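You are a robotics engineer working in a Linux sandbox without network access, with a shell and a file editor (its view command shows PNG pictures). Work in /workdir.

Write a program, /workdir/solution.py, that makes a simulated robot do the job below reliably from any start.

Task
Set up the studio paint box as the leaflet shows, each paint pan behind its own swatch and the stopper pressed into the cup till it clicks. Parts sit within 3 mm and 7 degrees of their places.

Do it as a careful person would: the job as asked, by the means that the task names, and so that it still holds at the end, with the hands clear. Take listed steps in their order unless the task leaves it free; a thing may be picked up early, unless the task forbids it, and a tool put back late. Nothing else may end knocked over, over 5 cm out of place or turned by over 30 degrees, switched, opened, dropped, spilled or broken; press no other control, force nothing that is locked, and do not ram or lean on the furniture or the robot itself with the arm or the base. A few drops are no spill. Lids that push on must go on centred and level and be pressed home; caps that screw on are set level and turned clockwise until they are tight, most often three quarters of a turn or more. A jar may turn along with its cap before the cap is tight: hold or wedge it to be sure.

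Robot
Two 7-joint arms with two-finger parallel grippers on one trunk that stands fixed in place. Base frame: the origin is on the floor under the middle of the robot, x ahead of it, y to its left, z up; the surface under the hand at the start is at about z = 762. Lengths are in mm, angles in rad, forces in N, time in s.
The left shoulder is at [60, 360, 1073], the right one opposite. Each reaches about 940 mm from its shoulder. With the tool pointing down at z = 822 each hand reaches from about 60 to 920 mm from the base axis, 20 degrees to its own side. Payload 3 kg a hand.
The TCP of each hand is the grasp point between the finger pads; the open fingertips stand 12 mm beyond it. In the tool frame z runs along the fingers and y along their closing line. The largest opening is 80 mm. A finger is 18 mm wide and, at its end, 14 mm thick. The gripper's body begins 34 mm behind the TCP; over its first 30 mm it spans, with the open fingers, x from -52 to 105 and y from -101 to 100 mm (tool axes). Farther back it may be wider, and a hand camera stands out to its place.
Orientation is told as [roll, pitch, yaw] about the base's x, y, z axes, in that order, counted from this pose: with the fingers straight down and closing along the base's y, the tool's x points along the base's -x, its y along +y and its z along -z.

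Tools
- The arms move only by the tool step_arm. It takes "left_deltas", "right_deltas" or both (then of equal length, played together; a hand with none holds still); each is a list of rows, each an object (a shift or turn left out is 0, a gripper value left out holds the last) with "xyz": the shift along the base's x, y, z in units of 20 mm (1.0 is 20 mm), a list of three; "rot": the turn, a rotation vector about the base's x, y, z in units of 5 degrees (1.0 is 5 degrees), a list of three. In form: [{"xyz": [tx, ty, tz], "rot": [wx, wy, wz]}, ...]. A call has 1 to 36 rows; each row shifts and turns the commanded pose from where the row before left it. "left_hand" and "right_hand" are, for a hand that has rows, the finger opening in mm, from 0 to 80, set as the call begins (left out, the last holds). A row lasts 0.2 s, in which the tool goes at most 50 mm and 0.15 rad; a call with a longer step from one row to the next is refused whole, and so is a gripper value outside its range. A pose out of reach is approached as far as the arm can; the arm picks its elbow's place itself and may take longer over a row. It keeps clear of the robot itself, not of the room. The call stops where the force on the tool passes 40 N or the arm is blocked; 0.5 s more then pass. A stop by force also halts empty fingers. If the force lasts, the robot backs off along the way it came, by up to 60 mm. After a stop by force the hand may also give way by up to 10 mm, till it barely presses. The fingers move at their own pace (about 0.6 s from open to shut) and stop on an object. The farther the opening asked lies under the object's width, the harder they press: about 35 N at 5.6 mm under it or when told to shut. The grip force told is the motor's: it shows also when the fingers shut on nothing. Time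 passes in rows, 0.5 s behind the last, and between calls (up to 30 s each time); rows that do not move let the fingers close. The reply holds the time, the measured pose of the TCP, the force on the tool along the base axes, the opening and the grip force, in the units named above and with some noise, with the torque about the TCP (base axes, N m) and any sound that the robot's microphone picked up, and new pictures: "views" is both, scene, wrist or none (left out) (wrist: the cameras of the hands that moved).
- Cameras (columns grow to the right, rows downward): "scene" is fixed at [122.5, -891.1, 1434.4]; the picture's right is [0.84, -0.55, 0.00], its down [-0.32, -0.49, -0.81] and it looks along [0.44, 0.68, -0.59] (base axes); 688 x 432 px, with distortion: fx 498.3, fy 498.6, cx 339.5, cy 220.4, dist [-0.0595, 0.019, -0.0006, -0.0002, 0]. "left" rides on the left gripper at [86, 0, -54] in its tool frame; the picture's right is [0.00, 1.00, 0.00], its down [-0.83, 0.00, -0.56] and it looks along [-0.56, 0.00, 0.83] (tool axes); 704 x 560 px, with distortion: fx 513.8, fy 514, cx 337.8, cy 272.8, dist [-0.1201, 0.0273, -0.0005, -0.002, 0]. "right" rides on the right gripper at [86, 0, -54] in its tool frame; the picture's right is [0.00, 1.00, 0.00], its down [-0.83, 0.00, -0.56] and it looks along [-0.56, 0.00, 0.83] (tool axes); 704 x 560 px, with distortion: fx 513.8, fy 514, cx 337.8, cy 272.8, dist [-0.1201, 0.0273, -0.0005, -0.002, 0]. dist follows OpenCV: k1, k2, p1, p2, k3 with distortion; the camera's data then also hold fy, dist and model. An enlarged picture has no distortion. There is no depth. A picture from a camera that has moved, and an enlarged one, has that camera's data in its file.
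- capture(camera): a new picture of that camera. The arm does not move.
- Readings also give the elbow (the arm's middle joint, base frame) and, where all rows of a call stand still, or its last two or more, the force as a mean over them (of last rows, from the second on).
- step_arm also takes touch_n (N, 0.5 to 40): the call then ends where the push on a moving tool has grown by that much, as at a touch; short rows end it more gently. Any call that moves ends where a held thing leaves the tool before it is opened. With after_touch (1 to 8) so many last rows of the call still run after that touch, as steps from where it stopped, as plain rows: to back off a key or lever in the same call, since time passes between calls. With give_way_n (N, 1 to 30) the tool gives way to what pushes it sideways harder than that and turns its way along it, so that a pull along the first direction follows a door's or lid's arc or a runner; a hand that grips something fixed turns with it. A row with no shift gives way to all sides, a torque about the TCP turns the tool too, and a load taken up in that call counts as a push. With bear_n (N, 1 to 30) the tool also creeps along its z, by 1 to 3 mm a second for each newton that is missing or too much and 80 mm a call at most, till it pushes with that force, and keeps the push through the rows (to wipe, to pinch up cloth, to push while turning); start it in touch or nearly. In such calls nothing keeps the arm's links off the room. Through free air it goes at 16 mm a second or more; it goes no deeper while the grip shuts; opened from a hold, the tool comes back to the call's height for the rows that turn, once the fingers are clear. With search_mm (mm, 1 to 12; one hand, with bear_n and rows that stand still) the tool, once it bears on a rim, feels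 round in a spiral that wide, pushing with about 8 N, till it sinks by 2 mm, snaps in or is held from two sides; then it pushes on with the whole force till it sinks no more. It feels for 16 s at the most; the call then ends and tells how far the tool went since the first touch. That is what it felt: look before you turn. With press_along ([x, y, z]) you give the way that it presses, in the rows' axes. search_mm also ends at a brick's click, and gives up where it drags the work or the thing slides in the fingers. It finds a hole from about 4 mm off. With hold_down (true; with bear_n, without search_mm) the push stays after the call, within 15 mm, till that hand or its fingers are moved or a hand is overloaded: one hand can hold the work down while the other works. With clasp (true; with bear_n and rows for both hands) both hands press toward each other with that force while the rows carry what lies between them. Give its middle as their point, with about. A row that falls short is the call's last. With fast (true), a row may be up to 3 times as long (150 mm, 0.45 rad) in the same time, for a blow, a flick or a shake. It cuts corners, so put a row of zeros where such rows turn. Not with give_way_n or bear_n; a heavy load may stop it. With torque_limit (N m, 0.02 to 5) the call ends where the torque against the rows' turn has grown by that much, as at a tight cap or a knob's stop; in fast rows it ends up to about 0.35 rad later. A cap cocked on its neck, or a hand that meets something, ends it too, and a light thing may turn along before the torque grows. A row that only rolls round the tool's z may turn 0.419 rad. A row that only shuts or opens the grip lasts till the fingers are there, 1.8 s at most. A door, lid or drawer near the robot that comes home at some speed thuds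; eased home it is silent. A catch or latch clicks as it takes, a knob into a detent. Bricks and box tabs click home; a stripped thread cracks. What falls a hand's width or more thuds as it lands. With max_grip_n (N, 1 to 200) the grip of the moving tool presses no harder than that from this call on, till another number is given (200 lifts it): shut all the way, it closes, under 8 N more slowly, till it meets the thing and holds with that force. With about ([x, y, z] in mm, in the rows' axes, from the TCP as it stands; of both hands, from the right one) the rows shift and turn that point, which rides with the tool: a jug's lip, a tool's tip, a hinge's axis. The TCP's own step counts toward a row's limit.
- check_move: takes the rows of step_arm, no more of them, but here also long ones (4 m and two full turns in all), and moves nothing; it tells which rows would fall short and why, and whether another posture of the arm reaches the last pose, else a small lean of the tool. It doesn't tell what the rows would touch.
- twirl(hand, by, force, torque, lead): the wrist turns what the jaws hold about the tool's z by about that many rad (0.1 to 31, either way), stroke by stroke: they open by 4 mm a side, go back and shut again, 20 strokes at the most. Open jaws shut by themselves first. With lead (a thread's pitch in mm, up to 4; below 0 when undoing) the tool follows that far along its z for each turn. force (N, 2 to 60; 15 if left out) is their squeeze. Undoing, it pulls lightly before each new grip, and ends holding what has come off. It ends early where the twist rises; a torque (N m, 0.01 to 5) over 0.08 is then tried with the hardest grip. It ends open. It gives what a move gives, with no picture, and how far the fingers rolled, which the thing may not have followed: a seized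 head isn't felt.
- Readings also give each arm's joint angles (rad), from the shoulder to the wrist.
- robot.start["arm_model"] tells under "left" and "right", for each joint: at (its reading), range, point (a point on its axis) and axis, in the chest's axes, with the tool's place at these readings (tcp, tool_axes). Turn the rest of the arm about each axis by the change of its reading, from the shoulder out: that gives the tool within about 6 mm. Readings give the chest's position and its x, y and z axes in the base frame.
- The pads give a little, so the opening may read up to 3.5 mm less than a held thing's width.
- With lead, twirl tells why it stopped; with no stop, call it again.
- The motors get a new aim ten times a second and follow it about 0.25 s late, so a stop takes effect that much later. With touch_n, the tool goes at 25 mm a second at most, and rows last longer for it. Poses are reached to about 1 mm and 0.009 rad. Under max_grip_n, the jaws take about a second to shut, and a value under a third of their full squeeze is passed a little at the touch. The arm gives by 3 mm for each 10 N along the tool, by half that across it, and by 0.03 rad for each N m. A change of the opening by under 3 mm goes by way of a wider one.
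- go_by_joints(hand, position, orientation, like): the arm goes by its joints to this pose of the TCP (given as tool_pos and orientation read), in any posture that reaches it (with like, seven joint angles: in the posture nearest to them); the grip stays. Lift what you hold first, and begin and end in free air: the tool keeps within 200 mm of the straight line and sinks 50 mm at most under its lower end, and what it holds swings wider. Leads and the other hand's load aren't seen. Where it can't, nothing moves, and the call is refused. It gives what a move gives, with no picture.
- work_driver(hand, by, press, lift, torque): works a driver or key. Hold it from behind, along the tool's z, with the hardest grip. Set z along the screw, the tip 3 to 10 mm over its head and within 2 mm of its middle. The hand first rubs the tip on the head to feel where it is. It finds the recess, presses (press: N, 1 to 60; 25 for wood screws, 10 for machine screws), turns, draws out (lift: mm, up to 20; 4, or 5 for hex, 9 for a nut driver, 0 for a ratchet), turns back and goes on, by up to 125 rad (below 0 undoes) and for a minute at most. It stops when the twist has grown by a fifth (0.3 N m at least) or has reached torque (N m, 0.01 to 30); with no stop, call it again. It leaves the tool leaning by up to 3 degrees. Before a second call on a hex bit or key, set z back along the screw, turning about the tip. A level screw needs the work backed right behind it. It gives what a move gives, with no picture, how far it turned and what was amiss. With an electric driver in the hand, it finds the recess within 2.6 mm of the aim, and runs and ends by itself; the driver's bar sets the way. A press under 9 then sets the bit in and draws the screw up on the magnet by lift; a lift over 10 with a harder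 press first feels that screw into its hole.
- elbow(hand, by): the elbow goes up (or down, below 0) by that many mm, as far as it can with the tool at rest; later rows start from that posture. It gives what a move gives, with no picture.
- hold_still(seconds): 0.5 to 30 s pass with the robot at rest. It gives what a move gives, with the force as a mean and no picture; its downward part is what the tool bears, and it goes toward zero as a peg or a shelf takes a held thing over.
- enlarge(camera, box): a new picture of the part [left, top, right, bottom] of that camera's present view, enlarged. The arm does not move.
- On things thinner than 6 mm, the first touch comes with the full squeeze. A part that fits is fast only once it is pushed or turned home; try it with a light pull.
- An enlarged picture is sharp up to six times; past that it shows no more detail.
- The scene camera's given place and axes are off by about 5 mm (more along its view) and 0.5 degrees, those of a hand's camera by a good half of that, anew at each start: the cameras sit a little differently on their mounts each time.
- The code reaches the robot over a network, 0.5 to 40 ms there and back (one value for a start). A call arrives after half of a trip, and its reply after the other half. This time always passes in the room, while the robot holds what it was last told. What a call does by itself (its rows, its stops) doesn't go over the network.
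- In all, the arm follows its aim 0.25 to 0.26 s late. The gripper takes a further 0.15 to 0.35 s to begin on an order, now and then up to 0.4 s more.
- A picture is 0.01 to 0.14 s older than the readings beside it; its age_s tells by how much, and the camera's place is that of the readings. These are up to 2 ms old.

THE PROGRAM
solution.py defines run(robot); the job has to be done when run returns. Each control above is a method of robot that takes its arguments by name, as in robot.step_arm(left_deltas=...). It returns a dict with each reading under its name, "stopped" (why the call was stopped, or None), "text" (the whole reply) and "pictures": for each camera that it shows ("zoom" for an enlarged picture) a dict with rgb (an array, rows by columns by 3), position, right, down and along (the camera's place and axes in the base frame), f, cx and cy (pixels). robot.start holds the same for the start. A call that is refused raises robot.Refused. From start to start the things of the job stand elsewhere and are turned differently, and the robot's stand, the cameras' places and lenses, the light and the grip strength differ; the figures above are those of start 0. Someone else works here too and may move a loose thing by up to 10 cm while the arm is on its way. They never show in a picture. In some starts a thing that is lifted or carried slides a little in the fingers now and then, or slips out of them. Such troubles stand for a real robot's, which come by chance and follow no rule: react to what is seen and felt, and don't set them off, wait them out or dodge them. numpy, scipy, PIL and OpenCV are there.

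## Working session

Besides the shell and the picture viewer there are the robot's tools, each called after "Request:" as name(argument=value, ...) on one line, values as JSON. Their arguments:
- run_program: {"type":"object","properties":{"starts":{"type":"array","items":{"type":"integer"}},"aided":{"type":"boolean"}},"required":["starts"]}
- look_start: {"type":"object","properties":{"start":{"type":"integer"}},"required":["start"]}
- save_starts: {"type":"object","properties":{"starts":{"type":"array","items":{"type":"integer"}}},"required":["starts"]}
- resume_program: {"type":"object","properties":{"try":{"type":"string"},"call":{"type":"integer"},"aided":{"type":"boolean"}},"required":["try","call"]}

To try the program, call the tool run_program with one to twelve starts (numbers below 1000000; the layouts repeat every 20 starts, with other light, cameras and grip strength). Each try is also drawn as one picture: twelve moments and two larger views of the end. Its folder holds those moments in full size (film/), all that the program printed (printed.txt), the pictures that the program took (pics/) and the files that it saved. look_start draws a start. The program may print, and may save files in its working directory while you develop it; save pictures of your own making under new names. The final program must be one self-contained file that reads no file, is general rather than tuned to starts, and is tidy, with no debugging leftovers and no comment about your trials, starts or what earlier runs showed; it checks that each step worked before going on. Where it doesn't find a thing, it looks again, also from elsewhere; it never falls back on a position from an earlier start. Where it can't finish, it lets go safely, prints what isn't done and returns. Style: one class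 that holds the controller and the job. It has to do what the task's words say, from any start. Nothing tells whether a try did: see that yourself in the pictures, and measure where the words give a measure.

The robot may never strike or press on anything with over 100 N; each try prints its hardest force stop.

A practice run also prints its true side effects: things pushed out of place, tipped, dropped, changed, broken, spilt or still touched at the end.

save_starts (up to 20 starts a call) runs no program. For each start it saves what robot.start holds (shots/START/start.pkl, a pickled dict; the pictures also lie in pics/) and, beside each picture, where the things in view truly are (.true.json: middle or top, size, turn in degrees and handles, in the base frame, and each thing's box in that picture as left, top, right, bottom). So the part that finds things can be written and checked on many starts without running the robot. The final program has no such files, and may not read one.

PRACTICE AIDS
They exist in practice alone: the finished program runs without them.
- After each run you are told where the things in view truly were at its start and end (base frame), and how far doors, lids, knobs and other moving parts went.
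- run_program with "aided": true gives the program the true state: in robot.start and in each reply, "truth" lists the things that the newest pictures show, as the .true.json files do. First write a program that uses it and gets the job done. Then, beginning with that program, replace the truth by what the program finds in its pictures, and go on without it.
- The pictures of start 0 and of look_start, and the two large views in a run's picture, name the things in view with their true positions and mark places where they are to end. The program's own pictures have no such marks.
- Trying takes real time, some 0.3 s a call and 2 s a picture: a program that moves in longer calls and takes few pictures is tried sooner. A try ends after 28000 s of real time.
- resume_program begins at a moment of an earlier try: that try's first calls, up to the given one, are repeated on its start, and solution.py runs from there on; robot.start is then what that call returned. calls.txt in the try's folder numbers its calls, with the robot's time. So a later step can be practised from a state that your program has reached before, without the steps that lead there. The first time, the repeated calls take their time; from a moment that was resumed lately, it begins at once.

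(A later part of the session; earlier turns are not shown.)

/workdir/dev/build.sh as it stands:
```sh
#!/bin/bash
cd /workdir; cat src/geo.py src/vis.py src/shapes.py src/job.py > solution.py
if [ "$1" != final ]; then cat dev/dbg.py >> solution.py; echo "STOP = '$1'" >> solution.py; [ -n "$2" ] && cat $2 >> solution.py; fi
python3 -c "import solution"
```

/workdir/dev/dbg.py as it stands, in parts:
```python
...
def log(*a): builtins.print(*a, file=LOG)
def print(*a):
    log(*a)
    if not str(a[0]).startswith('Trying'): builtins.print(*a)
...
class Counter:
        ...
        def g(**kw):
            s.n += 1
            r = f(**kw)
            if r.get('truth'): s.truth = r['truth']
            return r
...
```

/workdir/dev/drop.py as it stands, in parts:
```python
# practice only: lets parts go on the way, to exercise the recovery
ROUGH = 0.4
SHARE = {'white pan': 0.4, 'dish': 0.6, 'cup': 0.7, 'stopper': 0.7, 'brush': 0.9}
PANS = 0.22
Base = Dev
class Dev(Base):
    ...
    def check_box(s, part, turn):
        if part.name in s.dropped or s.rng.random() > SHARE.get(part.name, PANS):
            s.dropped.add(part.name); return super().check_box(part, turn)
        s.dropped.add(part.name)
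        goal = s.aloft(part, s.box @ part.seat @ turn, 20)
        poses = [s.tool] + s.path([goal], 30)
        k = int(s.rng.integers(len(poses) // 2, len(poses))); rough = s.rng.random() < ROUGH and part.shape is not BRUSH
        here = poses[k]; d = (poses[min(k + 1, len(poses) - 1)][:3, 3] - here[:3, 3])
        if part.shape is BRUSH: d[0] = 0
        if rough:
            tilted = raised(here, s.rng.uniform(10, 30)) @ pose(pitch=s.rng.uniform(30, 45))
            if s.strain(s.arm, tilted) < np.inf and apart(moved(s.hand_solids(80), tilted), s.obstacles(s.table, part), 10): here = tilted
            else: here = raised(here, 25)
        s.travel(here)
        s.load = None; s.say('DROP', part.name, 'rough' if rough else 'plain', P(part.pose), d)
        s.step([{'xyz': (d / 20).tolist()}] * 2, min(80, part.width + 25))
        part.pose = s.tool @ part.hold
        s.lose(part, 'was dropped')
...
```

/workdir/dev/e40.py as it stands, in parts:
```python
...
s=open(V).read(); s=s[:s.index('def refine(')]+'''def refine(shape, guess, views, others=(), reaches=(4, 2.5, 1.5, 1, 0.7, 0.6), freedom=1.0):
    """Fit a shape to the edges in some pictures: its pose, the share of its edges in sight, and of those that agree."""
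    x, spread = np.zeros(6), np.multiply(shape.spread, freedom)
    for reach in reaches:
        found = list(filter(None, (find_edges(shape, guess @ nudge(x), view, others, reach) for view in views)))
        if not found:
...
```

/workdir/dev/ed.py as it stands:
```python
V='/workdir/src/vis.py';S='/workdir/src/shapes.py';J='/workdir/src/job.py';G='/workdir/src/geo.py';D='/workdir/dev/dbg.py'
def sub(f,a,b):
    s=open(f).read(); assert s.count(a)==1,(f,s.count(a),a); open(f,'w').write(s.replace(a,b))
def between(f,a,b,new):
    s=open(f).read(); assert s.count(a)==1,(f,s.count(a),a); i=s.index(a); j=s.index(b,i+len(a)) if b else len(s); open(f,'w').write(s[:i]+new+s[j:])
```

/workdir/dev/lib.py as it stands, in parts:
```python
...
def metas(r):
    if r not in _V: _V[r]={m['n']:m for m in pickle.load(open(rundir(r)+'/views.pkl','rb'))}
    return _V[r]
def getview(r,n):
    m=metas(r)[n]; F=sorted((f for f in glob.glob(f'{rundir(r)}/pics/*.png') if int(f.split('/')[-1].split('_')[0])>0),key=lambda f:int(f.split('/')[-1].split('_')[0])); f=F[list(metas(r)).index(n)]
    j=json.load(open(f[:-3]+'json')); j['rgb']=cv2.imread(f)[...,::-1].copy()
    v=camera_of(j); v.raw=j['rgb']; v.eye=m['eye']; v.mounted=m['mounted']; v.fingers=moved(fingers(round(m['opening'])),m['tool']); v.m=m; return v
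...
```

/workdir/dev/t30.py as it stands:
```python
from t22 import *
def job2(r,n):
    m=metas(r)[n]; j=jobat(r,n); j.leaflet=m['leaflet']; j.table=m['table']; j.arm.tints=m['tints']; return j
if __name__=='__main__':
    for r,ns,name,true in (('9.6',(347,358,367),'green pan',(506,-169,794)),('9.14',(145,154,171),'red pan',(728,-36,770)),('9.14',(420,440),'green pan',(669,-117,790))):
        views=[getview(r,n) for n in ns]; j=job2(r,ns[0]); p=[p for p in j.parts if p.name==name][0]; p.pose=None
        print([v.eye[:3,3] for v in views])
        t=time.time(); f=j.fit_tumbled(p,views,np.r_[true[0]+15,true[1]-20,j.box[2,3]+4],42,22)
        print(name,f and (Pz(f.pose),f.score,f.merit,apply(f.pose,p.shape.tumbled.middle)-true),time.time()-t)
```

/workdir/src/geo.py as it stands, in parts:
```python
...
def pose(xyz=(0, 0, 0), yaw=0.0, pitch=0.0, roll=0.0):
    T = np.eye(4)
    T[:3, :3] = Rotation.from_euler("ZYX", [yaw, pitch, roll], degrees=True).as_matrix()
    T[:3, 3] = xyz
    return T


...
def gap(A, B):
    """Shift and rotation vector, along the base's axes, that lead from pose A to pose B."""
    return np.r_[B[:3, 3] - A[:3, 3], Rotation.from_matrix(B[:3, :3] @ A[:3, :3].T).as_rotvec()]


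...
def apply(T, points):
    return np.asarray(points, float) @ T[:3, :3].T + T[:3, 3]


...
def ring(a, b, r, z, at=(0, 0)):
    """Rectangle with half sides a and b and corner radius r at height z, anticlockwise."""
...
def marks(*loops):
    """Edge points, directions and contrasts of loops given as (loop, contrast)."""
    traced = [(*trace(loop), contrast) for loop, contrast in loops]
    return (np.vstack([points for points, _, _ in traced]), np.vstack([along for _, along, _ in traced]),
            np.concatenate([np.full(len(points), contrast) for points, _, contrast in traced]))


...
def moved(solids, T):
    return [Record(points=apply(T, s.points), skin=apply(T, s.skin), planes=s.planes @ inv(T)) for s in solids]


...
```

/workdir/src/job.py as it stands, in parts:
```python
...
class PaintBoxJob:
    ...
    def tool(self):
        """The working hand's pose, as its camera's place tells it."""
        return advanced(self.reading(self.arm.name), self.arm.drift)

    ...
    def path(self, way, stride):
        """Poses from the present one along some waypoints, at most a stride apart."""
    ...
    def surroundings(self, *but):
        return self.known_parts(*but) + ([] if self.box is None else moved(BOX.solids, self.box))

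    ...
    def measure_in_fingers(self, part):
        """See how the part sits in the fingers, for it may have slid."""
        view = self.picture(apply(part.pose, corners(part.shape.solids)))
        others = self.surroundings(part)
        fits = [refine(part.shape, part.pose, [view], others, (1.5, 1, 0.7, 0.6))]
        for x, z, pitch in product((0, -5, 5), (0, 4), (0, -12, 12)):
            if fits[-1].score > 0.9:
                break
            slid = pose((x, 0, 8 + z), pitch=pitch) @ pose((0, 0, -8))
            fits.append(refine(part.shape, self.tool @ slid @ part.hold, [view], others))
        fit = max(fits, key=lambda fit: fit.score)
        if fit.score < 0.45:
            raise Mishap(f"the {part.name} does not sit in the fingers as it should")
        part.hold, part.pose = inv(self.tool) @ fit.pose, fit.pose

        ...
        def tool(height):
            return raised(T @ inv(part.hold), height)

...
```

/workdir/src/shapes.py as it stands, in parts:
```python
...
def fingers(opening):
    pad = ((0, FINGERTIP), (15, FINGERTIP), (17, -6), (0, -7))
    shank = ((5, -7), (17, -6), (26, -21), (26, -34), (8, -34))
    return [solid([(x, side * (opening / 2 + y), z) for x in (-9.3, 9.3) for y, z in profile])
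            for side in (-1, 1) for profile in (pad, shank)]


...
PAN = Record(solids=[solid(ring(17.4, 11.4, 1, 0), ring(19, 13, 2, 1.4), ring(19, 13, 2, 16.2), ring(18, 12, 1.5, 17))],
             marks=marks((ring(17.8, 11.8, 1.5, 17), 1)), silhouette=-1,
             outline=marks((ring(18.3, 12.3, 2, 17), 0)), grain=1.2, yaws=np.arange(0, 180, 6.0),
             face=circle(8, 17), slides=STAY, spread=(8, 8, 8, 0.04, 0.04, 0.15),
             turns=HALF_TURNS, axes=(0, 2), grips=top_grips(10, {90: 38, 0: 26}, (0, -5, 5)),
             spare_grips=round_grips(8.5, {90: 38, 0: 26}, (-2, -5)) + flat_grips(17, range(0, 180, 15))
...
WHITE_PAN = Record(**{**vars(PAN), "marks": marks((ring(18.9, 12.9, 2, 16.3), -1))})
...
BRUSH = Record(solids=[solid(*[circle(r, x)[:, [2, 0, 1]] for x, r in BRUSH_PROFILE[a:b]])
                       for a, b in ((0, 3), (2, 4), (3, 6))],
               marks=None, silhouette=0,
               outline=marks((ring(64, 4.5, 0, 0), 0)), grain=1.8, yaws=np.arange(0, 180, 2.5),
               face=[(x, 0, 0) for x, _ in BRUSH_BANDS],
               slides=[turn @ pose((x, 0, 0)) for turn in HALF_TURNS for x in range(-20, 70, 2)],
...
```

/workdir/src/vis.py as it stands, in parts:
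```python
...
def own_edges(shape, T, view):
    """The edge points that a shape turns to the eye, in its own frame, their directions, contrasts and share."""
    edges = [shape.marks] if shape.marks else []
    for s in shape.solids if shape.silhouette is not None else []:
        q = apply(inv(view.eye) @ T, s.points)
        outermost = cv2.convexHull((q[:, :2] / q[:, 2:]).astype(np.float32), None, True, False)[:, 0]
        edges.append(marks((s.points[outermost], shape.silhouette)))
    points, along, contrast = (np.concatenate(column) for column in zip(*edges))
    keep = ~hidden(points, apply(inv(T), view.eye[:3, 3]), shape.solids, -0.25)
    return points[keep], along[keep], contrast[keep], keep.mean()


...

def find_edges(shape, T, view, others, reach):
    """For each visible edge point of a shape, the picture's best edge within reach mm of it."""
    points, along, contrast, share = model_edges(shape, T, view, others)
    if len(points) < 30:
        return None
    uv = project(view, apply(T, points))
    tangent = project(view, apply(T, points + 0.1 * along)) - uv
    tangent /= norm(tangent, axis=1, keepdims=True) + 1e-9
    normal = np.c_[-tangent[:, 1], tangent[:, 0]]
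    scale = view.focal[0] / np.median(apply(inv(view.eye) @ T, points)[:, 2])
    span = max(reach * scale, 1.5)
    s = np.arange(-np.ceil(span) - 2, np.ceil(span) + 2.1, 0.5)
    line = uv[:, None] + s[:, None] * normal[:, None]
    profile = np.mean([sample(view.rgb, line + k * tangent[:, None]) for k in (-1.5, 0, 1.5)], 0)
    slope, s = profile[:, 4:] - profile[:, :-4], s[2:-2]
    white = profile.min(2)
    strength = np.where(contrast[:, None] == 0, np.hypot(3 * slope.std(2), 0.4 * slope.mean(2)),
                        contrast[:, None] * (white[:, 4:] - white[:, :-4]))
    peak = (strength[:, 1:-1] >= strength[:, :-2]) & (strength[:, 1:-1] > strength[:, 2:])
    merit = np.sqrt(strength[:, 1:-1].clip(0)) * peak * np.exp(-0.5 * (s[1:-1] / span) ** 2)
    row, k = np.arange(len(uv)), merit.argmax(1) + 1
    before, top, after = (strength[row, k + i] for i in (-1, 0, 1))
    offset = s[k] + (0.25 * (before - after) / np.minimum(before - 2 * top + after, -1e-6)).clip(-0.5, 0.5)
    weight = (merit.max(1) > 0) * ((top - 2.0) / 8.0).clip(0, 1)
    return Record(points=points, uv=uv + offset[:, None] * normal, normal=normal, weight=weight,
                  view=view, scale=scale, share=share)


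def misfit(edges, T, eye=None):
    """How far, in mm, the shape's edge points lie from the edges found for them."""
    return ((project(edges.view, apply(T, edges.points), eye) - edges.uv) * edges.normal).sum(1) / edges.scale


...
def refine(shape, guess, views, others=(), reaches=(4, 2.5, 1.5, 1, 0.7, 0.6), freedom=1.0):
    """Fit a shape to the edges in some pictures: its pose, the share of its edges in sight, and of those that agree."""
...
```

View /workdir/dev/out/a.png

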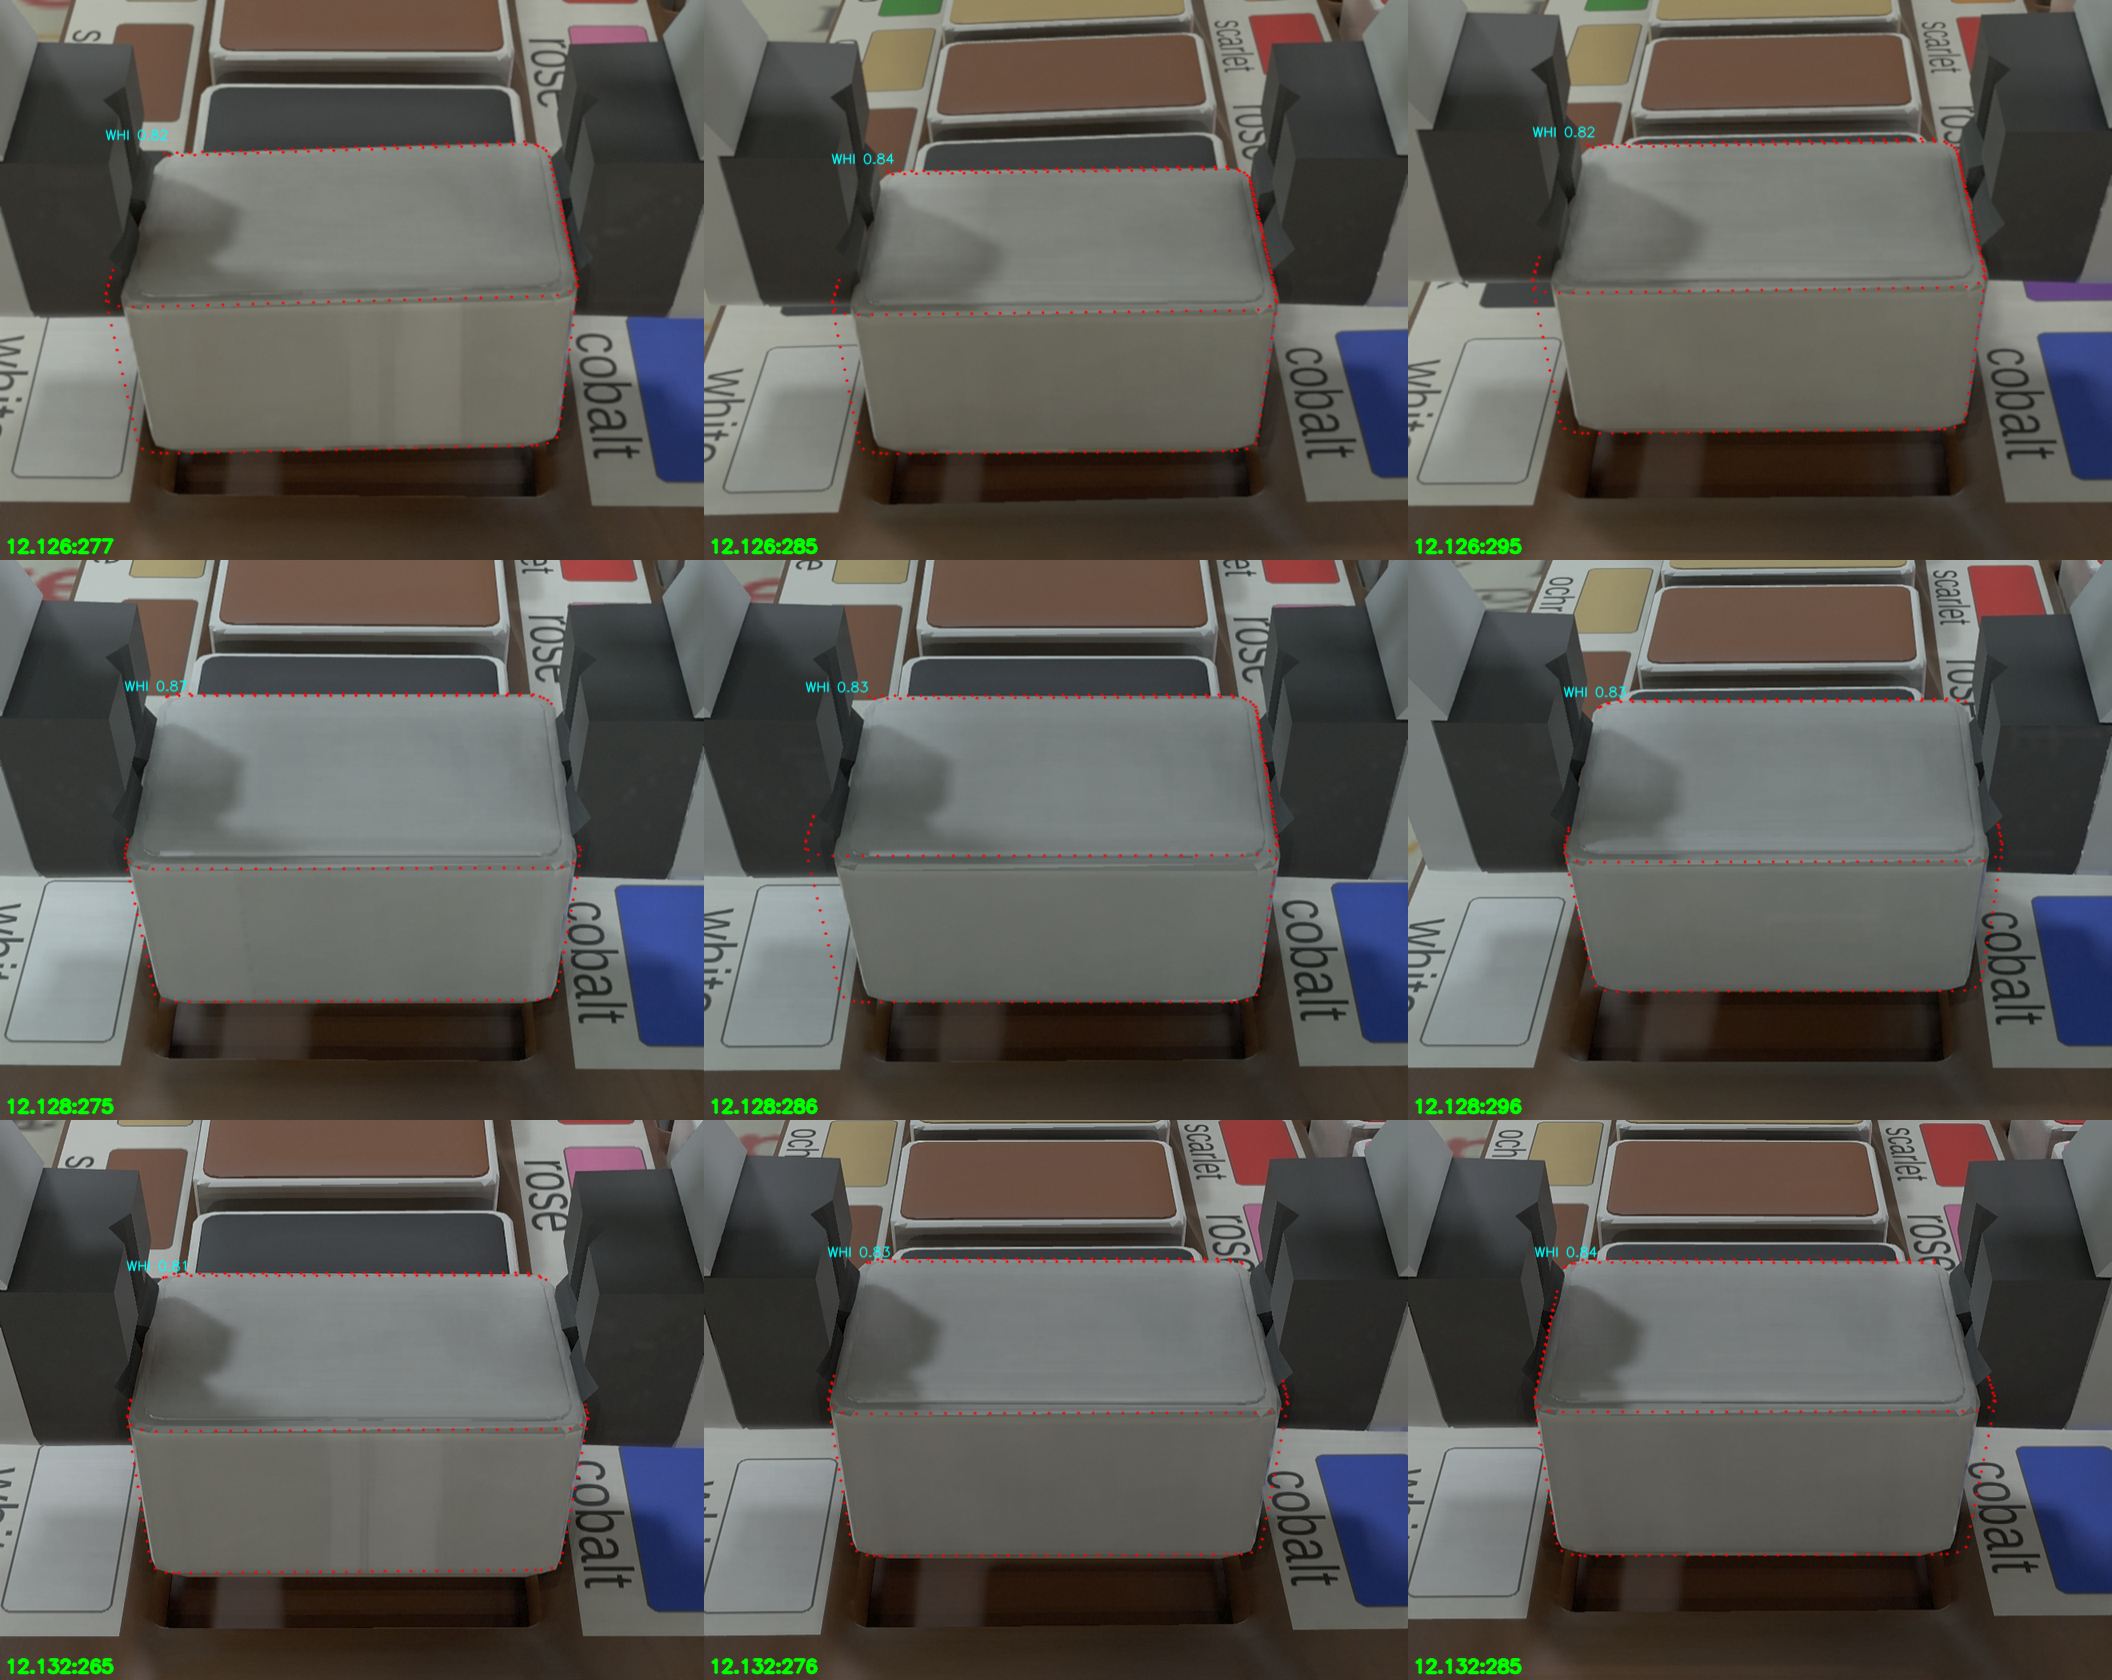

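```bash
cd /workdir/dev; cat > t41.py <<'E'
from t30 import *
import re
def infing(j,part,view,tool,guess,extra,shape=None):
    shape=shape or part.shape
    view.fingers=moved(fingers(round(view.m['opening'])+extra),tool)
    hold=inv(tool)@guess; others=j.surroundings(part)
    fits=[refine(shape,guess,[view],others,(1.5,1,.7,.6))]
    for x,z,pitch in product((0,-5,5),(0,4),(0,-12,12)):
        if fits[-1].score>.9: break
        slid=pose((x,0,8+z),pitch=pitch)@pose((0,0,-8))
        fits.append(refine(shape,tool@slid@hold,[view],others))
    f=max(fits,key=lambda f:f.score); h=inv(tool)@f.pose; g=gap(hold,h)
    return np.r_[f.score,len(fits),g[:3],np.degrees(g[3:])]
def cases(names,runs=('011','012')):
  for d in sorted(sum((glob.glob(f'/workdir/runs/{a}*') for a in runs),[])):
    r=str(int(d.split('/')[-1][:3]))+'.'+d.split('start')[-1]; L=open(d+'/log.txt').read().split('\n'); first=None
    for k,line in enumerate(L):
        if '==' in line: name=line.split('== ')[1].split(' right')[0].split(' left')[0]
        if 'shut' in line: first=None
        if 'in fingers' in line:
            n=int(line[1:].split()[0]); m=metas(r)[n]
            if first is None: first=inv(m['tool'])@m['log'][0][1]
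            short=[l for l in L[k:k+6] if 'lowered' in l][:1]; short=float(short[0].split('short')[1].split()[0]) if short else -9
            if name in names:
                j=job2(r,n); p=[p for p in j.parts if p.name==name][0]; v=getview(r,n)
                yield r,n,name,short,(j,p,v,m['tool'],m['tool']@first)
F=lambda a:'%.2f n%-2d %5.1f%5.1f%5.1f |%5.1f%5.1f%5.1f'%tuple(a)
if __name__=='__main__':
    for r,n,name,short,a in cases(['white pan']): print(r,n,'%4.1f'%short,' ',F(infing(*a,0)),'  ',F(infing(*a,3)))
E
python t41.py
```

```text
11.120 277  1.2   0.99 n1   -0.1  0.3  0.2 | -0.2 -1.4 -0.2    1.00 n1   -0.3  0.2  0.4 | -0.1 -1.5 -0.0
11.121 293  9.0   0.88 n19   1.4  0.3  3.4 |  0.2  1.8 -0.4    0.71 n19  -1.3  0.0  5.1 |  0.2  0.1 -0.2
11.121 301  9.0   0.83 n19   2.0  0.5  3.0 |  0.1  2.4 -0.3    0.80 n19   0.7  0.4  3.9 |  0.3  1.5 -0.3
11.121 309  9.8   0.86 n19   1.1  0.1  3.6 |  0.7  1.6  0.3    0.82 n19   0.3  0.3  4.1 |  0.3  1.4 -0.4
11.121 331  6.7   0.88 n19   1.3  0.3 -1.1 | -0.0  0.5  0.0    0.89 n19   1.1  0.2 -1.0 |  0.2  0.6  0.5
11.121 340  1.3   0.87 n19   1.6  0.4 -1.3 | -0.3  0.9 -0.4    0.84 n19   0.9  0.2 -0.9 |  0.1 -0.5  0.7
11.122 273  1.9   0.90 n7   -0.0  0.3  0.1 | -0.0  3.1 -0.0    0.96 n17  -1.1  0.3  1.0 | -0.0 -2.2  0.1
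11.123 280  1.1   0.95 n1   -0.9  0.1  0.1 | -0.2 -1.5  0.1    0.97 n1   -1.2  0.0  0.3 | -0.1 -1.8  0.3
11.124 301  7.1   0.88 n19   0.2  0.2 -0.7 | -1.0  0.4 -1.2    0.81 n19  -0.9 -0.0 -0.0 | -0.6 -0.1 -0.6
11.124 313  0.7   0.89 n19   0.0 -0.1 -0.6 | -0.4  0.4 -0.4    0.83 n19  -0.7 -0.1 -0.1 | -0.4  0.4 -0.5
11.125 365  1.9   0.89 n19  -0.1  0.7  1.7 | -0.7  0.8  0.1    0.71 n19   3.2 -0.6 -0.6 | -0.2  4.4  1.1
11.136 301  1.0   0.90 n1   -0.4 -0.3  0.2 |  0.2 -0.7  0.3    0.94 n1   -0.8 -0.3  0.5 |  0.2 -1.5  0.0
11.137 338  0.8   0.99 n1   -1.0 -0.2 -0.5 | -0.4 -1.7  0.2    1.00 n1   -0.9 -0.2 -0.6 | -0.5 -1.7  0.1
11.138 264  6.9   0.97 n1   -2.0 -0.6  0.7 |  0.4 -1.4  0.1    0.98 n1   -2.3 -0.6  0.9 |  0.2 -1.6 -0.3
11.138 273  1.5   0.97 n1   -2.0 -0.5  0.7 |  0.4 -1.4  0.0    0.99 n1   -2.3 -0.5  0.9 |  0.1 -1.6 -0.2
11.139 291  0.1   0.99 n1   -0.2  0.3 -0.5 | -0.2 -0.0 -0.2    0.95 n1   -0.6  0.3 -0.3 | -0.3 -0.3 -0.2
12.126 277 10.3   0.82 n19   4.8  0.5 -2.0 |  2.2  7.3  0.6    0.89 n19   2.0 -0.2 -0.1 |  2.4  6.2  0.8
12.126 285 10.5   0.80 n19   5.1  1.0  0.6 |  0.6  8.2 -0.3    0.76 n19   1.8  0.3  2.9 |  0.8  6.8  0.0
12.126 295 10.6   0.76 n19   6.3  1.4 -1.1 |  1.4  6.9  0.4    0.83 n19   1.8  0.2  2.9 |  1.2  7.1  0.2
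12.126 329  1.3   0.91 n1    0.8  0.4 -0.8 | -0.0  0.6 -0.8    0.82 n19   0.1  0.3 -0.3 |  0.2  0.5 -0.3
12.127 333  1.7   0.85 n19   1.3  0.1  0.7 | -0.6  0.9 -0.8    0.69 n19  -0.3  0.1  1.8 | -0.3  0.3 -0.6
12.128 275  6.8   0.87 n19   1.0  0.3 -0.5 | -0.4  0.6 -1.1    0.79 n19  -0.3  0.1  0.3 |  0.4  0.1  0.0
12.128 286 10.9   0.83 n19   4.8  0.9 -3.0 |  0.8  4.6  0.7    0.79 n19  -0.3  0.1  0.3 |  0.4  0.1 -0.0
12.128 296 10.0   0.87 n19   0.6  0.0 -0.3 |  0.4  0.5 -0.2    0.92 n17  -0.4  0.0  0.4 |  0.6 -2.1  0.4
12.128 320  8.3   0.86 n19   1.5  0.4 -1.6 |  0.0  1.1  0.0    0.83 n19  -0.9 -0.0 -0.1 |  0.1  0.4 -0.1
12.128 330  0.8   0.85 n19  -0.3  0.0 -0.5 | -0.1  0.4 -0.2    0.84 n19  -1.1 -0.0  0.1 |  0.1 -2.0  0.4
12.129 274  1.1   0.84 n19   2.2  0.3  0.5 | -1.3  0.7 -1.3    0.80 n19   1.3 -0.0  1.1 | -0.6  0.7 -0.3
12.130 297  7.5   0.86 n19   1.1  1.2 -0.9 | -0.8  0.2 -0.7    0.79 n19   0.2  0.9 -0.3 | -0.2  0.2 -0.1
12.130 305  1.6   0.93 n1    0.8  0.9 -0.8 | -0.4  0.1 -0.4    0.85 n19   0.0  0.9 -0.3 | -0.4 -0.2 -0.2
12.131 266  7.3   0.90 n19   1.4  0.6 -1.1 | -0.2  0.8 -0.7    0.88 n19   0.6  0.3 -0.5 |  0.3  0.3  0.2
12.131 278  7.0   0.88 n19   1.1  0.4 -0.9 | -0.1  0.7 -0.7    0.88 n19   0.6  0.3 -0.5 |  0.3  0.4  0.2
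12.131 287  1.3   0.89 n19   1.1  0.3 -0.9 |  0.1  0.7 -0.5    0.87 n19   0.6  0.3 -0.5 |  0.3  0.3  0.1
12.132 265  7.2   0.80 n19   2.7  0.1  0.5 | -0.8  6.2 -1.7    0.85 n19   2.1 -0.1  0.9 | -0.5  5.6 -0.7
12.132 276  8.1   0.77 n19   6.4 -1.7 -3.2 |  0.8  5.2  0.8    0.82 n19   2.2 -0.1  0.8 | -0.4  6.1 -0.9
12.132 285  9.8   0.85 n19   4.3 -0.3 -0.6 | -0.9  6.9 -1.7    0.82 n19   2.2 -0.1  0.9 | -0.4  6.1 -0.8
12.132 307  0.7   0.93 n2    1.7 -0.2 -0.2 | -0.5  0.0 -0.7    0.91 n2    1.4 -0.4  0.0 | -0.2 -0.1 -0.1
12.133 284  1.7   0.93 n2   -0.4 -0.3 -1.7 |  0.0  0.2  0.2    0.88 n19  -0.6 -0.2 -1.6 | -0.1  0.4 -0.0
12.134 325  1.6   0.91 n1    1.2  0.2 -0.9 | -0.1  0.8 -0.4    0.82 n19   0.5  0.1 -0.4 |  0.1  0.6 -0.0
12.135 287  9.6   0.86 n19   2.1  0.4 -1.7 |  0.1  1.5 -0.7    0.83 n19  -0.0  0.6 -0.5 |  0.4  0.2 -0.1
12.135 295  1.6   0.85 n19   2.7  1.2 -2.2 |  0.7  1.7  0.3    0.86 n19  -0.0  0.6 -0.5 |  0.4  0.6 -0.2
```

```bash
cd /workdir/dev; cat > t42.py <<'E'
import t41,lib,t30,t22,inspect
from t41 import *
src=open('/workdir/src/vis.py').read()
src=src[src.index('def find_edges'):src.index('def misfit')]
src=src.replace('''    peak = ''','''    strength = np.where(contrast[:, None] == 3, abs(white[:, 4:] - white[:, :-4]), strength)
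    pad = np.pad(profile.mean(2), ((0, 0), (3, 3)), "edge")
    strength = np.where(contrast[:, None] == 2, GAIN*(np.minimum(pad[:, :-10], pad[:, 10:]) - pad[:, 5:-5]), strength)
    peak = ''')
lib.GAIN=3
exec(src,lib.__dict__)
rim=(ring(18.9, 12.9, 2, 16.3), -1); seam=(ring(17.8,11.8,1.5,17),2)
def var(m,s): return Record(**{**vars(PAN),'marks':marks(*m),'silhouette':s})
VS={'old':var([rim],-1),'any':var([rim],3),'seam':var([seam],-1),'seam any':var([seam],3)}
if __name__=='__main__':
    for r,n,name,short,a in cases(['white pan']):
        print(r,n,'%4.1f'%short,*['  '+F(infing(*a,3,VS[k])) for k in ('any','seam','seam any')])
E
python t42.py
```

```text
11.120 277  1.2   1.00 n1   -0.3  0.2  0.4 | -0.1 -1.5 -0.0   0.80 n19  -0.2  0.2  0.3 | -0.1 -0.5  0.0   0.80 n19  -0.3  0.2  0.4 | -0.0 -0.9  0.1
11.121 293  9.0   0.75 n19  -0.8  0.0  4.8 | -0.0  0.9 -0.8   0.80 n19   0.6  0.3  4.0 |  0.1  0.6 -0.6   0.81 n19  -0.7  0.0  4.8 | -0.1 -0.2 -0.9
11.121 301  9.0   0.85 n19   1.3  0.3  3.6 |  0.5  2.0 -0.1   0.75 n19   0.7  0.3  3.9 |  0.0  0.8 -0.4   0.78 n19   0.7  0.3  3.9 | -0.1  0.8 -0.6
11.121 309  9.8   0.82 n19   1.1  0.3  3.7 |  0.3  2.0 -0.5   0.77 n19   0.7  0.3  4.0 |  0.2  0.8 -0.4   0.80 n19   0.6  0.3  4.0 |  0.1  0.8 -0.5
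11.121 331  6.7   0.94 n1    0.9  0.2 -0.9 |  0.1  0.2  0.4   0.79 n19   1.1  0.2 -0.8 |  0.3 -0.2  0.7   0.82 n19   1.0  0.2 -0.8 |  0.1 -0.2  0.5
11.121 340  1.3   0.88 n19   1.0  0.2 -0.9 |  0.2  0.6  0.4   0.84 n19   1.0  0.2 -0.8 |  0.1 -0.5  0.5   0.88 n19   0.9  0.2 -0.8 |  0.1 -0.5  0.3
11.122 273  1.9   0.95 n17  -1.1  0.3  1.0 | -0.0 -2.2  0.1   0.73 n19  -0.9  0.3  0.9 | -0.1 -1.2  0.0   0.73 n19  -0.9  0.3  0.9 | -0.1 -1.2  0.0
11.123 280  1.1   0.94 n1   -1.1 -0.0  0.3 | -0.1 -1.7  0.3   0.82 n19  -1.0  0.0  0.3 | -0.2 -0.7  0.1   0.82 n19  -1.2  0.0  0.3 | -0.2 -1.1  0.1
11.124 301  7.1   0.84 n19  -0.9 -0.0 -0.0 | -0.5 -0.1 -0.5   0.76 n19  -1.5 -0.0  0.4 | -0.6 -3.9 -0.6   0.80 n19  -1.6 -0.0  0.4 | -0.5 -3.9 -0.5
11.124 313  0.7   0.88 n19  -0.7 -0.1 -0.1 | -0.3  0.4 -0.4   0.77 n19  -1.7 -0.1  0.5 | -0.4 -4.2 -0.4   0.81 n19  -1.7 -0.1  0.5 | -0.4 -4.2 -0.4
11.125 365  1.9   0.79 n19   3.1 -0.6 -0.5 | -0.4  4.4  0.8   0.69 n19  -2.5  0.5  3.2 | -0.3 -4.1  0.8   0.70 n19  -1.4  0.6  2.7 | -0.4 -0.7  0.5
11.136 301  1.0   0.94 n1   -0.9 -0.3  0.5 |  0.1 -1.6 -0.1   0.79 n19  -0.8 -0.3  0.5 |  0.1 -0.8 -0.1   0.80 n19  -0.6 -0.2  0.5 | -0.1 -0.3 -0.4
11.137 338  0.8   1.00 n1   -0.9 -0.2 -0.6 | -0.6 -1.7  0.0   0.80 n19  -0.8 -0.2 -0.6 | -0.6 -0.7  0.1   0.80 n19  -0.8 -0.2 -0.6 | -0.7 -0.6  0.1
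11.138 264  6.9   0.98 n1   -2.3 -0.6  0.9 |  0.2 -1.6 -0.3   0.79 n19  -2.1 -0.6  0.8 |  0.1 -0.6 -0.2   0.80 n19  -2.1 -0.6  0.8 |  0.1 -0.6 -0.2
11.138 273  1.5   0.99 n1   -2.3 -0.5  0.9 |  0.1 -1.6 -0.2   0.80 n19  -1.9 -0.6  0.8 |  0.2 -0.0 -0.2   0.80 n19  -2.3 -0.6  0.9 |  0.2 -0.8 -0.1
11.139 291  0.1   0.94 n1   -0.6  0.3 -0.3 | -0.3 -0.3 -0.2   0.81 n19  -0.6  0.3 -0.2 | -0.3 -0.7 -0.1   0.82 n19  -0.6  0.3 -0.2 | -0.3 -0.7 -0.2
12.126 277 10.3   0.90 n2    1.8 -0.2 -0.0 |  2.3  5.7  0.8   0.76 n19   1.2 -0.1  0.6 |  2.1  2.3  0.4   0.80 n19   1.1 -0.2  0.7 |  2.0  2.2  0.3
12.126 285 10.5   0.84 n19   1.4  0.3  3.1 |  0.6  6.6 -0.0   0.72 n19   2.6  0.5  2.4 |  0.4  6.2 -0.7   0.76 n19   1.0  0.3  3.6 |  0.2  2.9 -0.5
12.126 295 10.6   0.88 n19   1.8  0.2  2.9 |  1.0  7.1 -0.0   0.80 n19   1.6  0.6  2.7 | -0.2  1.9 -1.3   0.84 n19   1.4  0.6  2.9 | -0.0  2.1 -1.1
12.126 329  1.3   0.85 n19  -0.4  0.3 -0.0 |  0.1 -1.9 -0.2   0.75 n19  -0.1  0.3 -0.1 |  0.3 -0.9 -0.3   0.82 n19  -0.1  0.3 -0.0 |  0.3 -0.5 -0.3
12.127 333  1.7   0.72 n19  -1.6  0.0  2.5 |  0.0  2.5  0.4   0.70 n19  -1.1 -0.1  2.3 | -0.3 -4.1 -0.2   0.70 n19   0.3 -0.0  1.7 | -0.2  0.2 -0.3
12.128 275  6.8   0.84 n19  -0.4  0.1  0.4 |  0.2  0.1 -0.2   0.76 n19  -0.1  0.1  0.4 |  0.5 -0.6 -0.2   0.81 n19  -0.2  0.1  0.4 |  0.4 -0.7 -0.3
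12.128 286 10.9   0.84 n19  -0.4  0.1  0.4 |  0.3  0.1 -0.2   0.77 n19  -1.0  0.2  0.8 |  0.2 -3.9 -0.2   0.83 n19  -1.2  0.2  0.9 | -0.0 -4.0 -0.4
12.128 296 10.0   0.86 n19  -0.4  0.0  0.3 |  0.6  0.1  0.2   0.80 n19  -0.3  0.0  0.4 |  0.9 -0.7  0.2   0.81 n19  -0.3  0.1  0.4 |  0.6 -0.7 -0.1
12.128 320  8.3   0.87 n19  -1.1 -0.0  0.0 |  0.0  0.1 -0.0   0.77 n19  -0.7  0.0  0.0 |  0.3 -0.3  0.0   0.82 n19  -0.9 -0.0  0.1 |  0.2 -0.4 -0.0
12.128 330  0.8   0.86 n19  -1.1  0.0  0.0 | -0.0  0.1 -0.0   0.80 n19  -1.8  0.0  0.5 |  0.0 -3.9  0.0   0.84 n19  -1.9  0.0  0.6 | -0.2 -3.9 -0.2
12.129 274  1.1   0.84 n19   1.2 -0.0  1.2 | -0.6  0.6 -0.4   0.77 n19   1.2  0.0  1.3 | -0.5 -0.6 -0.3   0.81 n19   1.1 -0.0  1.3 | -0.6 -0.7 -0.3
12.130 297  7.5   0.84 n19   0.1  0.9 -0.3 | -0.2  0.1 -0.1   0.73 n19  -0.0  0.9 -0.1 | -0.1 -1.2  0.1   0.81 n19   0.1  0.9 -0.1 |  0.0 -0.8  0.1
12.130 305  1.6   0.90 n19   0.2  0.9 -0.3 | -0.3  0.2 -0.2   0.77 n19  -0.0  0.9 -0.1 | -0.3 -1.3  0.0   0.82 n19  -0.1  0.9 -0.1 | -0.2 -1.4  0.1
12.131 266  7.3   0.89 n19   0.5  0.3 -0.5 |  0.3  0.3  0.0   0.79 n19   0.3  0.3 -0.3 |  0.4 -0.8  0.1   0.83 n19   0.2  0.3 -0.3 |  0.4 -0.9 -0.0
12.131 278  7.0   0.91 n14   0.5  0.3 -0.5 |  0.3  0.4  0.1   0.81 n19   0.3  0.3 -0.3 |  0.4 -0.8  0.1   0.85 n19   0.3  0.3 -0.3 |  0.4 -0.8  0.1
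12.131 287  1.3   0.91 n1    0.5  0.3 -0.5 |  0.3  0.4  0.1   0.77 n19   0.5  0.3 -0.3 |  0.4 -0.4  0.2   0.83 n19   0.4  0.3 -0.3 |  0.5 -0.3  0.2
12.132 265  7.2   0.89 n19   2.1 -0.1  0.9 | -0.5  5.7 -0.8   0.79 n19   1.7 -0.0  1.3 | -0.7  2.4 -1.0   0.82 n19   1.6  0.0  1.4 | -0.9  2.4 -1.3
12.132 276  8.1   0.88 n19   2.1 -0.1  0.9 | -0.3  6.0 -0.9   0.77 n19   2.2 -0.0  1.0 | -0.6  5.3 -0.9   0.75 n19   2.1 -0.0  1.0 | -0.6  5.3 -0.9
12.132 285  9.8   0.87 n19   1.9 -0.1  1.0 | -0.4  5.6 -0.7   0.76 n19   2.2 -0.0  1.0 | -0.5  5.3 -0.9   0.80 n19   2.2 -0.0  1.0 | -0.5  5.3 -1.0
12.132 307  0.7   0.96 n2    1.4 -0.4  0.1 | -0.2 -0.1 -0.1   0.79 n19   1.1 -0.4  0.3 | -0.0 -1.5 -0.0   0.83 n19   1.1 -0.3  0.3 | -0.1 -1.5 -0.1
12.133 284  1.7   0.91 n4   -0.6 -0.2 -1.6 | -0.2  0.4 -0.1   0.76 n19  -0.8 -0.1 -1.3 | -0.2 -0.5 -0.2   0.80 n19  -0.8 -0.1 -1.3 | -0.3 -0.6 -0.2
12.134 325  1.6   0.86 n19   0.5  0.1 -0.4 |  0.2  0.6  0.0   0.89 n19  -0.1  0.2 -0.0 | -0.2 -3.3 -0.3   0.91 n1   -0.2  0.2  0.0 | -0.2 -3.3 -0.3
12.135 287  9.6   0.86 n19  -0.1  0.6 -0.5 |  0.3  0.3 -0.2   0.80 n19  -0.5  0.6 -0.1 |  0.3 -2.6 -0.2   0.84 n19  -0.6  0.6 -0.0 |  0.2 -2.7 -0.3
12.135 295  1.6   0.90 n1   -0.2  0.6 -0.4 |  0.3  0.2 -0.2   0.78 n19  -0.7  0.6  0.0 |  0.2 -3.2 -0.3   0.81 n19  -0.8  0.6  0.1 |  0.1 -3.2 -0.4
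```

```bash
cd /workdir/dev; cat > t43.py <<'E'
from t41 import *
for names in (['dish'],['cup'],['stopper'],['brush'],['black pan','beige pan']):
    A=np.array([[infing(*a,e) for e in (0,3)] for r,n,name,short,a in cases(names)])
    print(names,len(A))
    for k in (0,1): print('   med',F(np.median(A[:,k],0)),'  mad',F(np.mean(abs(A[:,k]-np.median(A[:,k],0)),0)))
    d=abs(A[:,0]-A[:,1]); print('   max diff',F(d.max(0)))
E
time python t43.py
```

```text
['dish'] 22
   med 0.70 n19  -0.0  0.1  0.2 | -0.0  0.3  0.1   mad 0.03 n0    0.6  0.2  0.8 |  0.3  0.5  0.2
   med 0.72 n19   0.1  0.1  0.3 | -0.0  0.4  0.0   mad 0.03 n0    0.6  0.2  0.8 |  0.2  0.5  0.2
   max diff 0.04 n0    0.4  0.2  0.5 |  0.9  1.8  0.5
['cup'] 20
   med 0.86 n19   0.5  0.1  0.5 |  0.1 -0.1 -0.0   mad 0.04 n4    0.6  0.3  0.5 |  0.2  0.2  0.0
   med 0.86 n19   0.4  0.1  0.5 |  0.1 -0.1  0.0   mad 0.04 n3    0.6  0.3  0.5 |  0.2  0.2  0.0
   max diff 0.09 n18   0.1  0.0  0.1 |  0.0  0.1  0.1
['stopper'] 20
   med 0.92 n1   -0.2  0.0 -0.7 |  0.0 -2.0  0.0   mad 0.02 n3    0.4  0.3  0.7 |  0.3  0.3  0.0
   med 0.84 n19  -0.2  0.0 -0.7 |  0.1 -2.0  0.0   mad 0.03 n0    0.4  0.3  0.7 |  0.3  0.3  0.0
   max diff 0.13 n18   0.1  0.0  0.0 |  0.2  0.2  0.0
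['brush'] 20
   med 0.99 n1    0.4 -0.0 -0.9 |  0.0  0.4  0.1   mad 0.01 n0    0.8  0.3  1.0 |  0.0  0.3  0.1
   med 0.92 n1    0.4 -0.0 -0.3 |  0.0  0.8  0.1   mad 0.02 n4    0.8  0.3  1.0 |  0.0  0.3  0.1
   max diff 0.11 n18   0.1  0.0  0.9 |  0.0  0.7  0.1
['black pan', 'beige pan'] 43
   med 0.95 n1   -0.1  0.1  0.2 | -0.0 -0.4 -0.0   mad 0.02 n0    0.7  0.2  0.9 |  0.2  0.5  0.1
   med 0.94 n1   -0.1  0.1  0.2 | -0.0 -0.4 -0.0   mad 0.03 n4    0.7  0.2  1.0 |  0.2  0.6  0.1
   max diff 0.11 n18   0.7  0.1  0.4 |  0.3  2.1  0.5
real	4m4.513s
user	4m3.086s
sys	0m0.308s
```

```bash
cd /workdir/dev; cat > e48.py <<'E'
from ed import *
sub(J,'''        others = self.surroundings(part)
        fits = [refine(part.shape, part.pose, [view], others, (1.5, 1, 0.7, 0.6))]
''','''        if part.shape is WHITE_PAN:     # before the white labels, its edges along the dark pads are needed too
            view.fingers = moved(fingers(round(self.opening) + 3), self.tool)
        others = self.surroundings(part)
        fits = [refine(part.shape, part.pose, [view], others, (1.5, 1, 0.7, 0.6))]
''')
H='/workdir/dev/drop.py'
sub(H,'''        poses = [s.tool] + s.path([goal], 30)
        k = int(s.rng.integers(len(poses) // 2, len(poses)))''','''        u, v, _ = apply(inv(s.box), goal[:3, 3]); via = pose(s.box[:3, :3] @ (np.clip(u, -116, 25) - u, np.clip(v, -46, 0) - v, 0)) @ goal
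        poses = [s.tool] + s.path([via, goal], 30)
        k = int(s.rng.integers(len(poses) // 4, len(poses)))''')
sub(H,"        if part.shape is BRUSH: d[0] = 0\n","")
sub(H,"SHARE = {'white pan': 0.4, 'dish': 0.6, 'cup': 0.7, 'stopper': 0.7, 'brush': 0.9}\nPANS = 0.22","SHARE = {'white pan': 0.5, 'dish': 0.5, 'cup': 0.6, 'stopper': 0.6, 'brush': 1.0}\nPANS = 0.1")
sub(H,"ROUGH = 0.4","ROUGH = 0.3")
E
python e48.py; cd ..; bash dev/build.sh none dev/drop.py; rm -f log.txt; for s in 126 128 133 135; do grep -B3 -A3 "slipped out" runs/012_start$s/log.txt | grep -E "shut|step:|see|tumbled" | cut -c1-200 | sed -E 's/ +/ /g'; done
```

```text
[184 t257 r412] shut 37.1 (516.8 -496.2 791.6 y-41.0 t0.1) 0.2 -0.2 right [-0.2, 0.37, -0.08, 2.46, 0.09, 0.32, 0.36]
[186 t263 r421] step: stopped in row 19 (right hand): the held thing left the tool; the comm (520.8 -104.4 836.3 y90.0 t0.4) [-0.4, 0.7, -0.1] 0.0
[190 t267 r434] see PAN green pan (520.2 -195.6 786.4 y151.1 t0.0) s1.00/1.00 v1.00 [ 1.9 0.9 -2.5] [(0.03, 'green'), (0.59, 'beige')]
[312 t429 r701] shut 37.5 (429.2 -185.6 781.8 y90.0 t0.3) 0.3 1.0 right [-0.07, 0.33, 0.39, 2.64, -0.55, 0.23, -0.73]
[313 t431 r704] step: stopped in row 7 (right hand): the held thing left the tool; the comma (428.2 -185.3 823.9 y90.0 t0.2) [0.6, 1.6, 0.0] 0.2
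[317 t436 r714] see WHITE_PAN white pan (424.4 -186.9 759.9 y10.4 t0.0) s0.94/0.95 v1.00 [ 2.6 2.1 -12.5] [(0.03, 'white'), (0.42, 'beige')]
[361 t501 r843] shut 41.3 (704.6 -516.5 804.9 y29.9 t0.2) 1.4 -0.4 right [-0.43, 0.73, 0.21, 1.74, -0.21, 0.69, -0.63]
[363 t504 r848] step: stopped in row 7 (right hand): the held thing left the tool; the comma (679.8 -355.2 850.5 y38.7 t0.2) [-0.2, 1.7, 0.6] 0.0
[366 t507 r856] see CUP cup (701.5 -482.3 769.8 y0.0 t0.1) s1.00/1.00 v1.00 [ 0.8 -0.2 -2.4] [(0.05, 'cup')]
[266 t362 r606] shut 37.0 (675.3 73.9 792.3 y90.8 t0.3) 0.6 -0.1 right [0.3, 1.08, 0.48, 1.2, -0.52, 0.97, -0.74]
[267 t364 r608] step: stopped in row 6 (right hand): the held thing left the tool; the comma (674.9 74.2 835.4 y90.8 t0.3) [0.8, 0.9, 0.4] 0.1
[272 t372 r621] see WHITE_PAN white pan (673.5 73.1 770.3 y0.3 t0.0) s1.00/1.00 v1.00 [ 1.3 -0.1 -1.5] [(0.05, 'white'), (0.48, 'beige')]
[151 t207 r351] shut 37.3 (575.1 119.7 792.5 y87.1 t0.2) -0.3 -0.6 right [0.46, 0.89, 0.35, 1.52, -0.39, 0.8, -0.55]
[153 t212 r357] step: stopped in row 10 (right hand): the held thing left the tool; the comm (565.5 -125.0 837.8 y87.6 t0.1) [0.6, -2.1, 0.6] 0.0
[157 t215 r368] see PAN blue pan (570.4 12.1 770.4 y-2.5 t0.0) s0.96/0.97 v1.00 [ 1. 1.5 -1.6] [(0.15, 'blue'), (0.36, 'purple')]
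[202 t279 r469] shut 37.3 (507.3 -499.9 791.3 y89.1 t0.2) 0.4 -0.6 right [-0.55, 0.37, 0.2, 2.48, -0.22, 0.31, -1.7]
[203 t281 r472] step: stopped in row 6 (right hand): the held thing left the tool; the comma (507.1 -498.7 834.1 y89.1 t0.4) [-0.2, 0.0, 0.0] 0.0
[207 t286 r489] see PAN green pan (507.5 -499.6 769.9 y-0.7 t0.0) s1.00/1.00 v1.00 [ 0.3 0.6 -2.1] [(0.06, 'green'), (0.62, 'beige')]
[341 t483 r810] shut 15.2 (602.4 -551.0 793.7 y30.0 t0.4) -0.2 0.6 right [-0.41, 0.54, 0.06, 2.12, -0.08, 0.48, -0.81]
[343 t487 r816] step: stopped in row 10 (right hand): the held thing left the tool; the comm (573.3 -311.1 849.3 y49.3 t0.2) [-1.1, 0.9, 0.8] 0.1
[346 t490 r824] see STOPPER stopper (589.3 -438.4 768.0 y0.0 t0.0) s0.92/0.93 v0.64 [ 2.4 -0.3 -4. ] [(0.05, 'stopper')]
```

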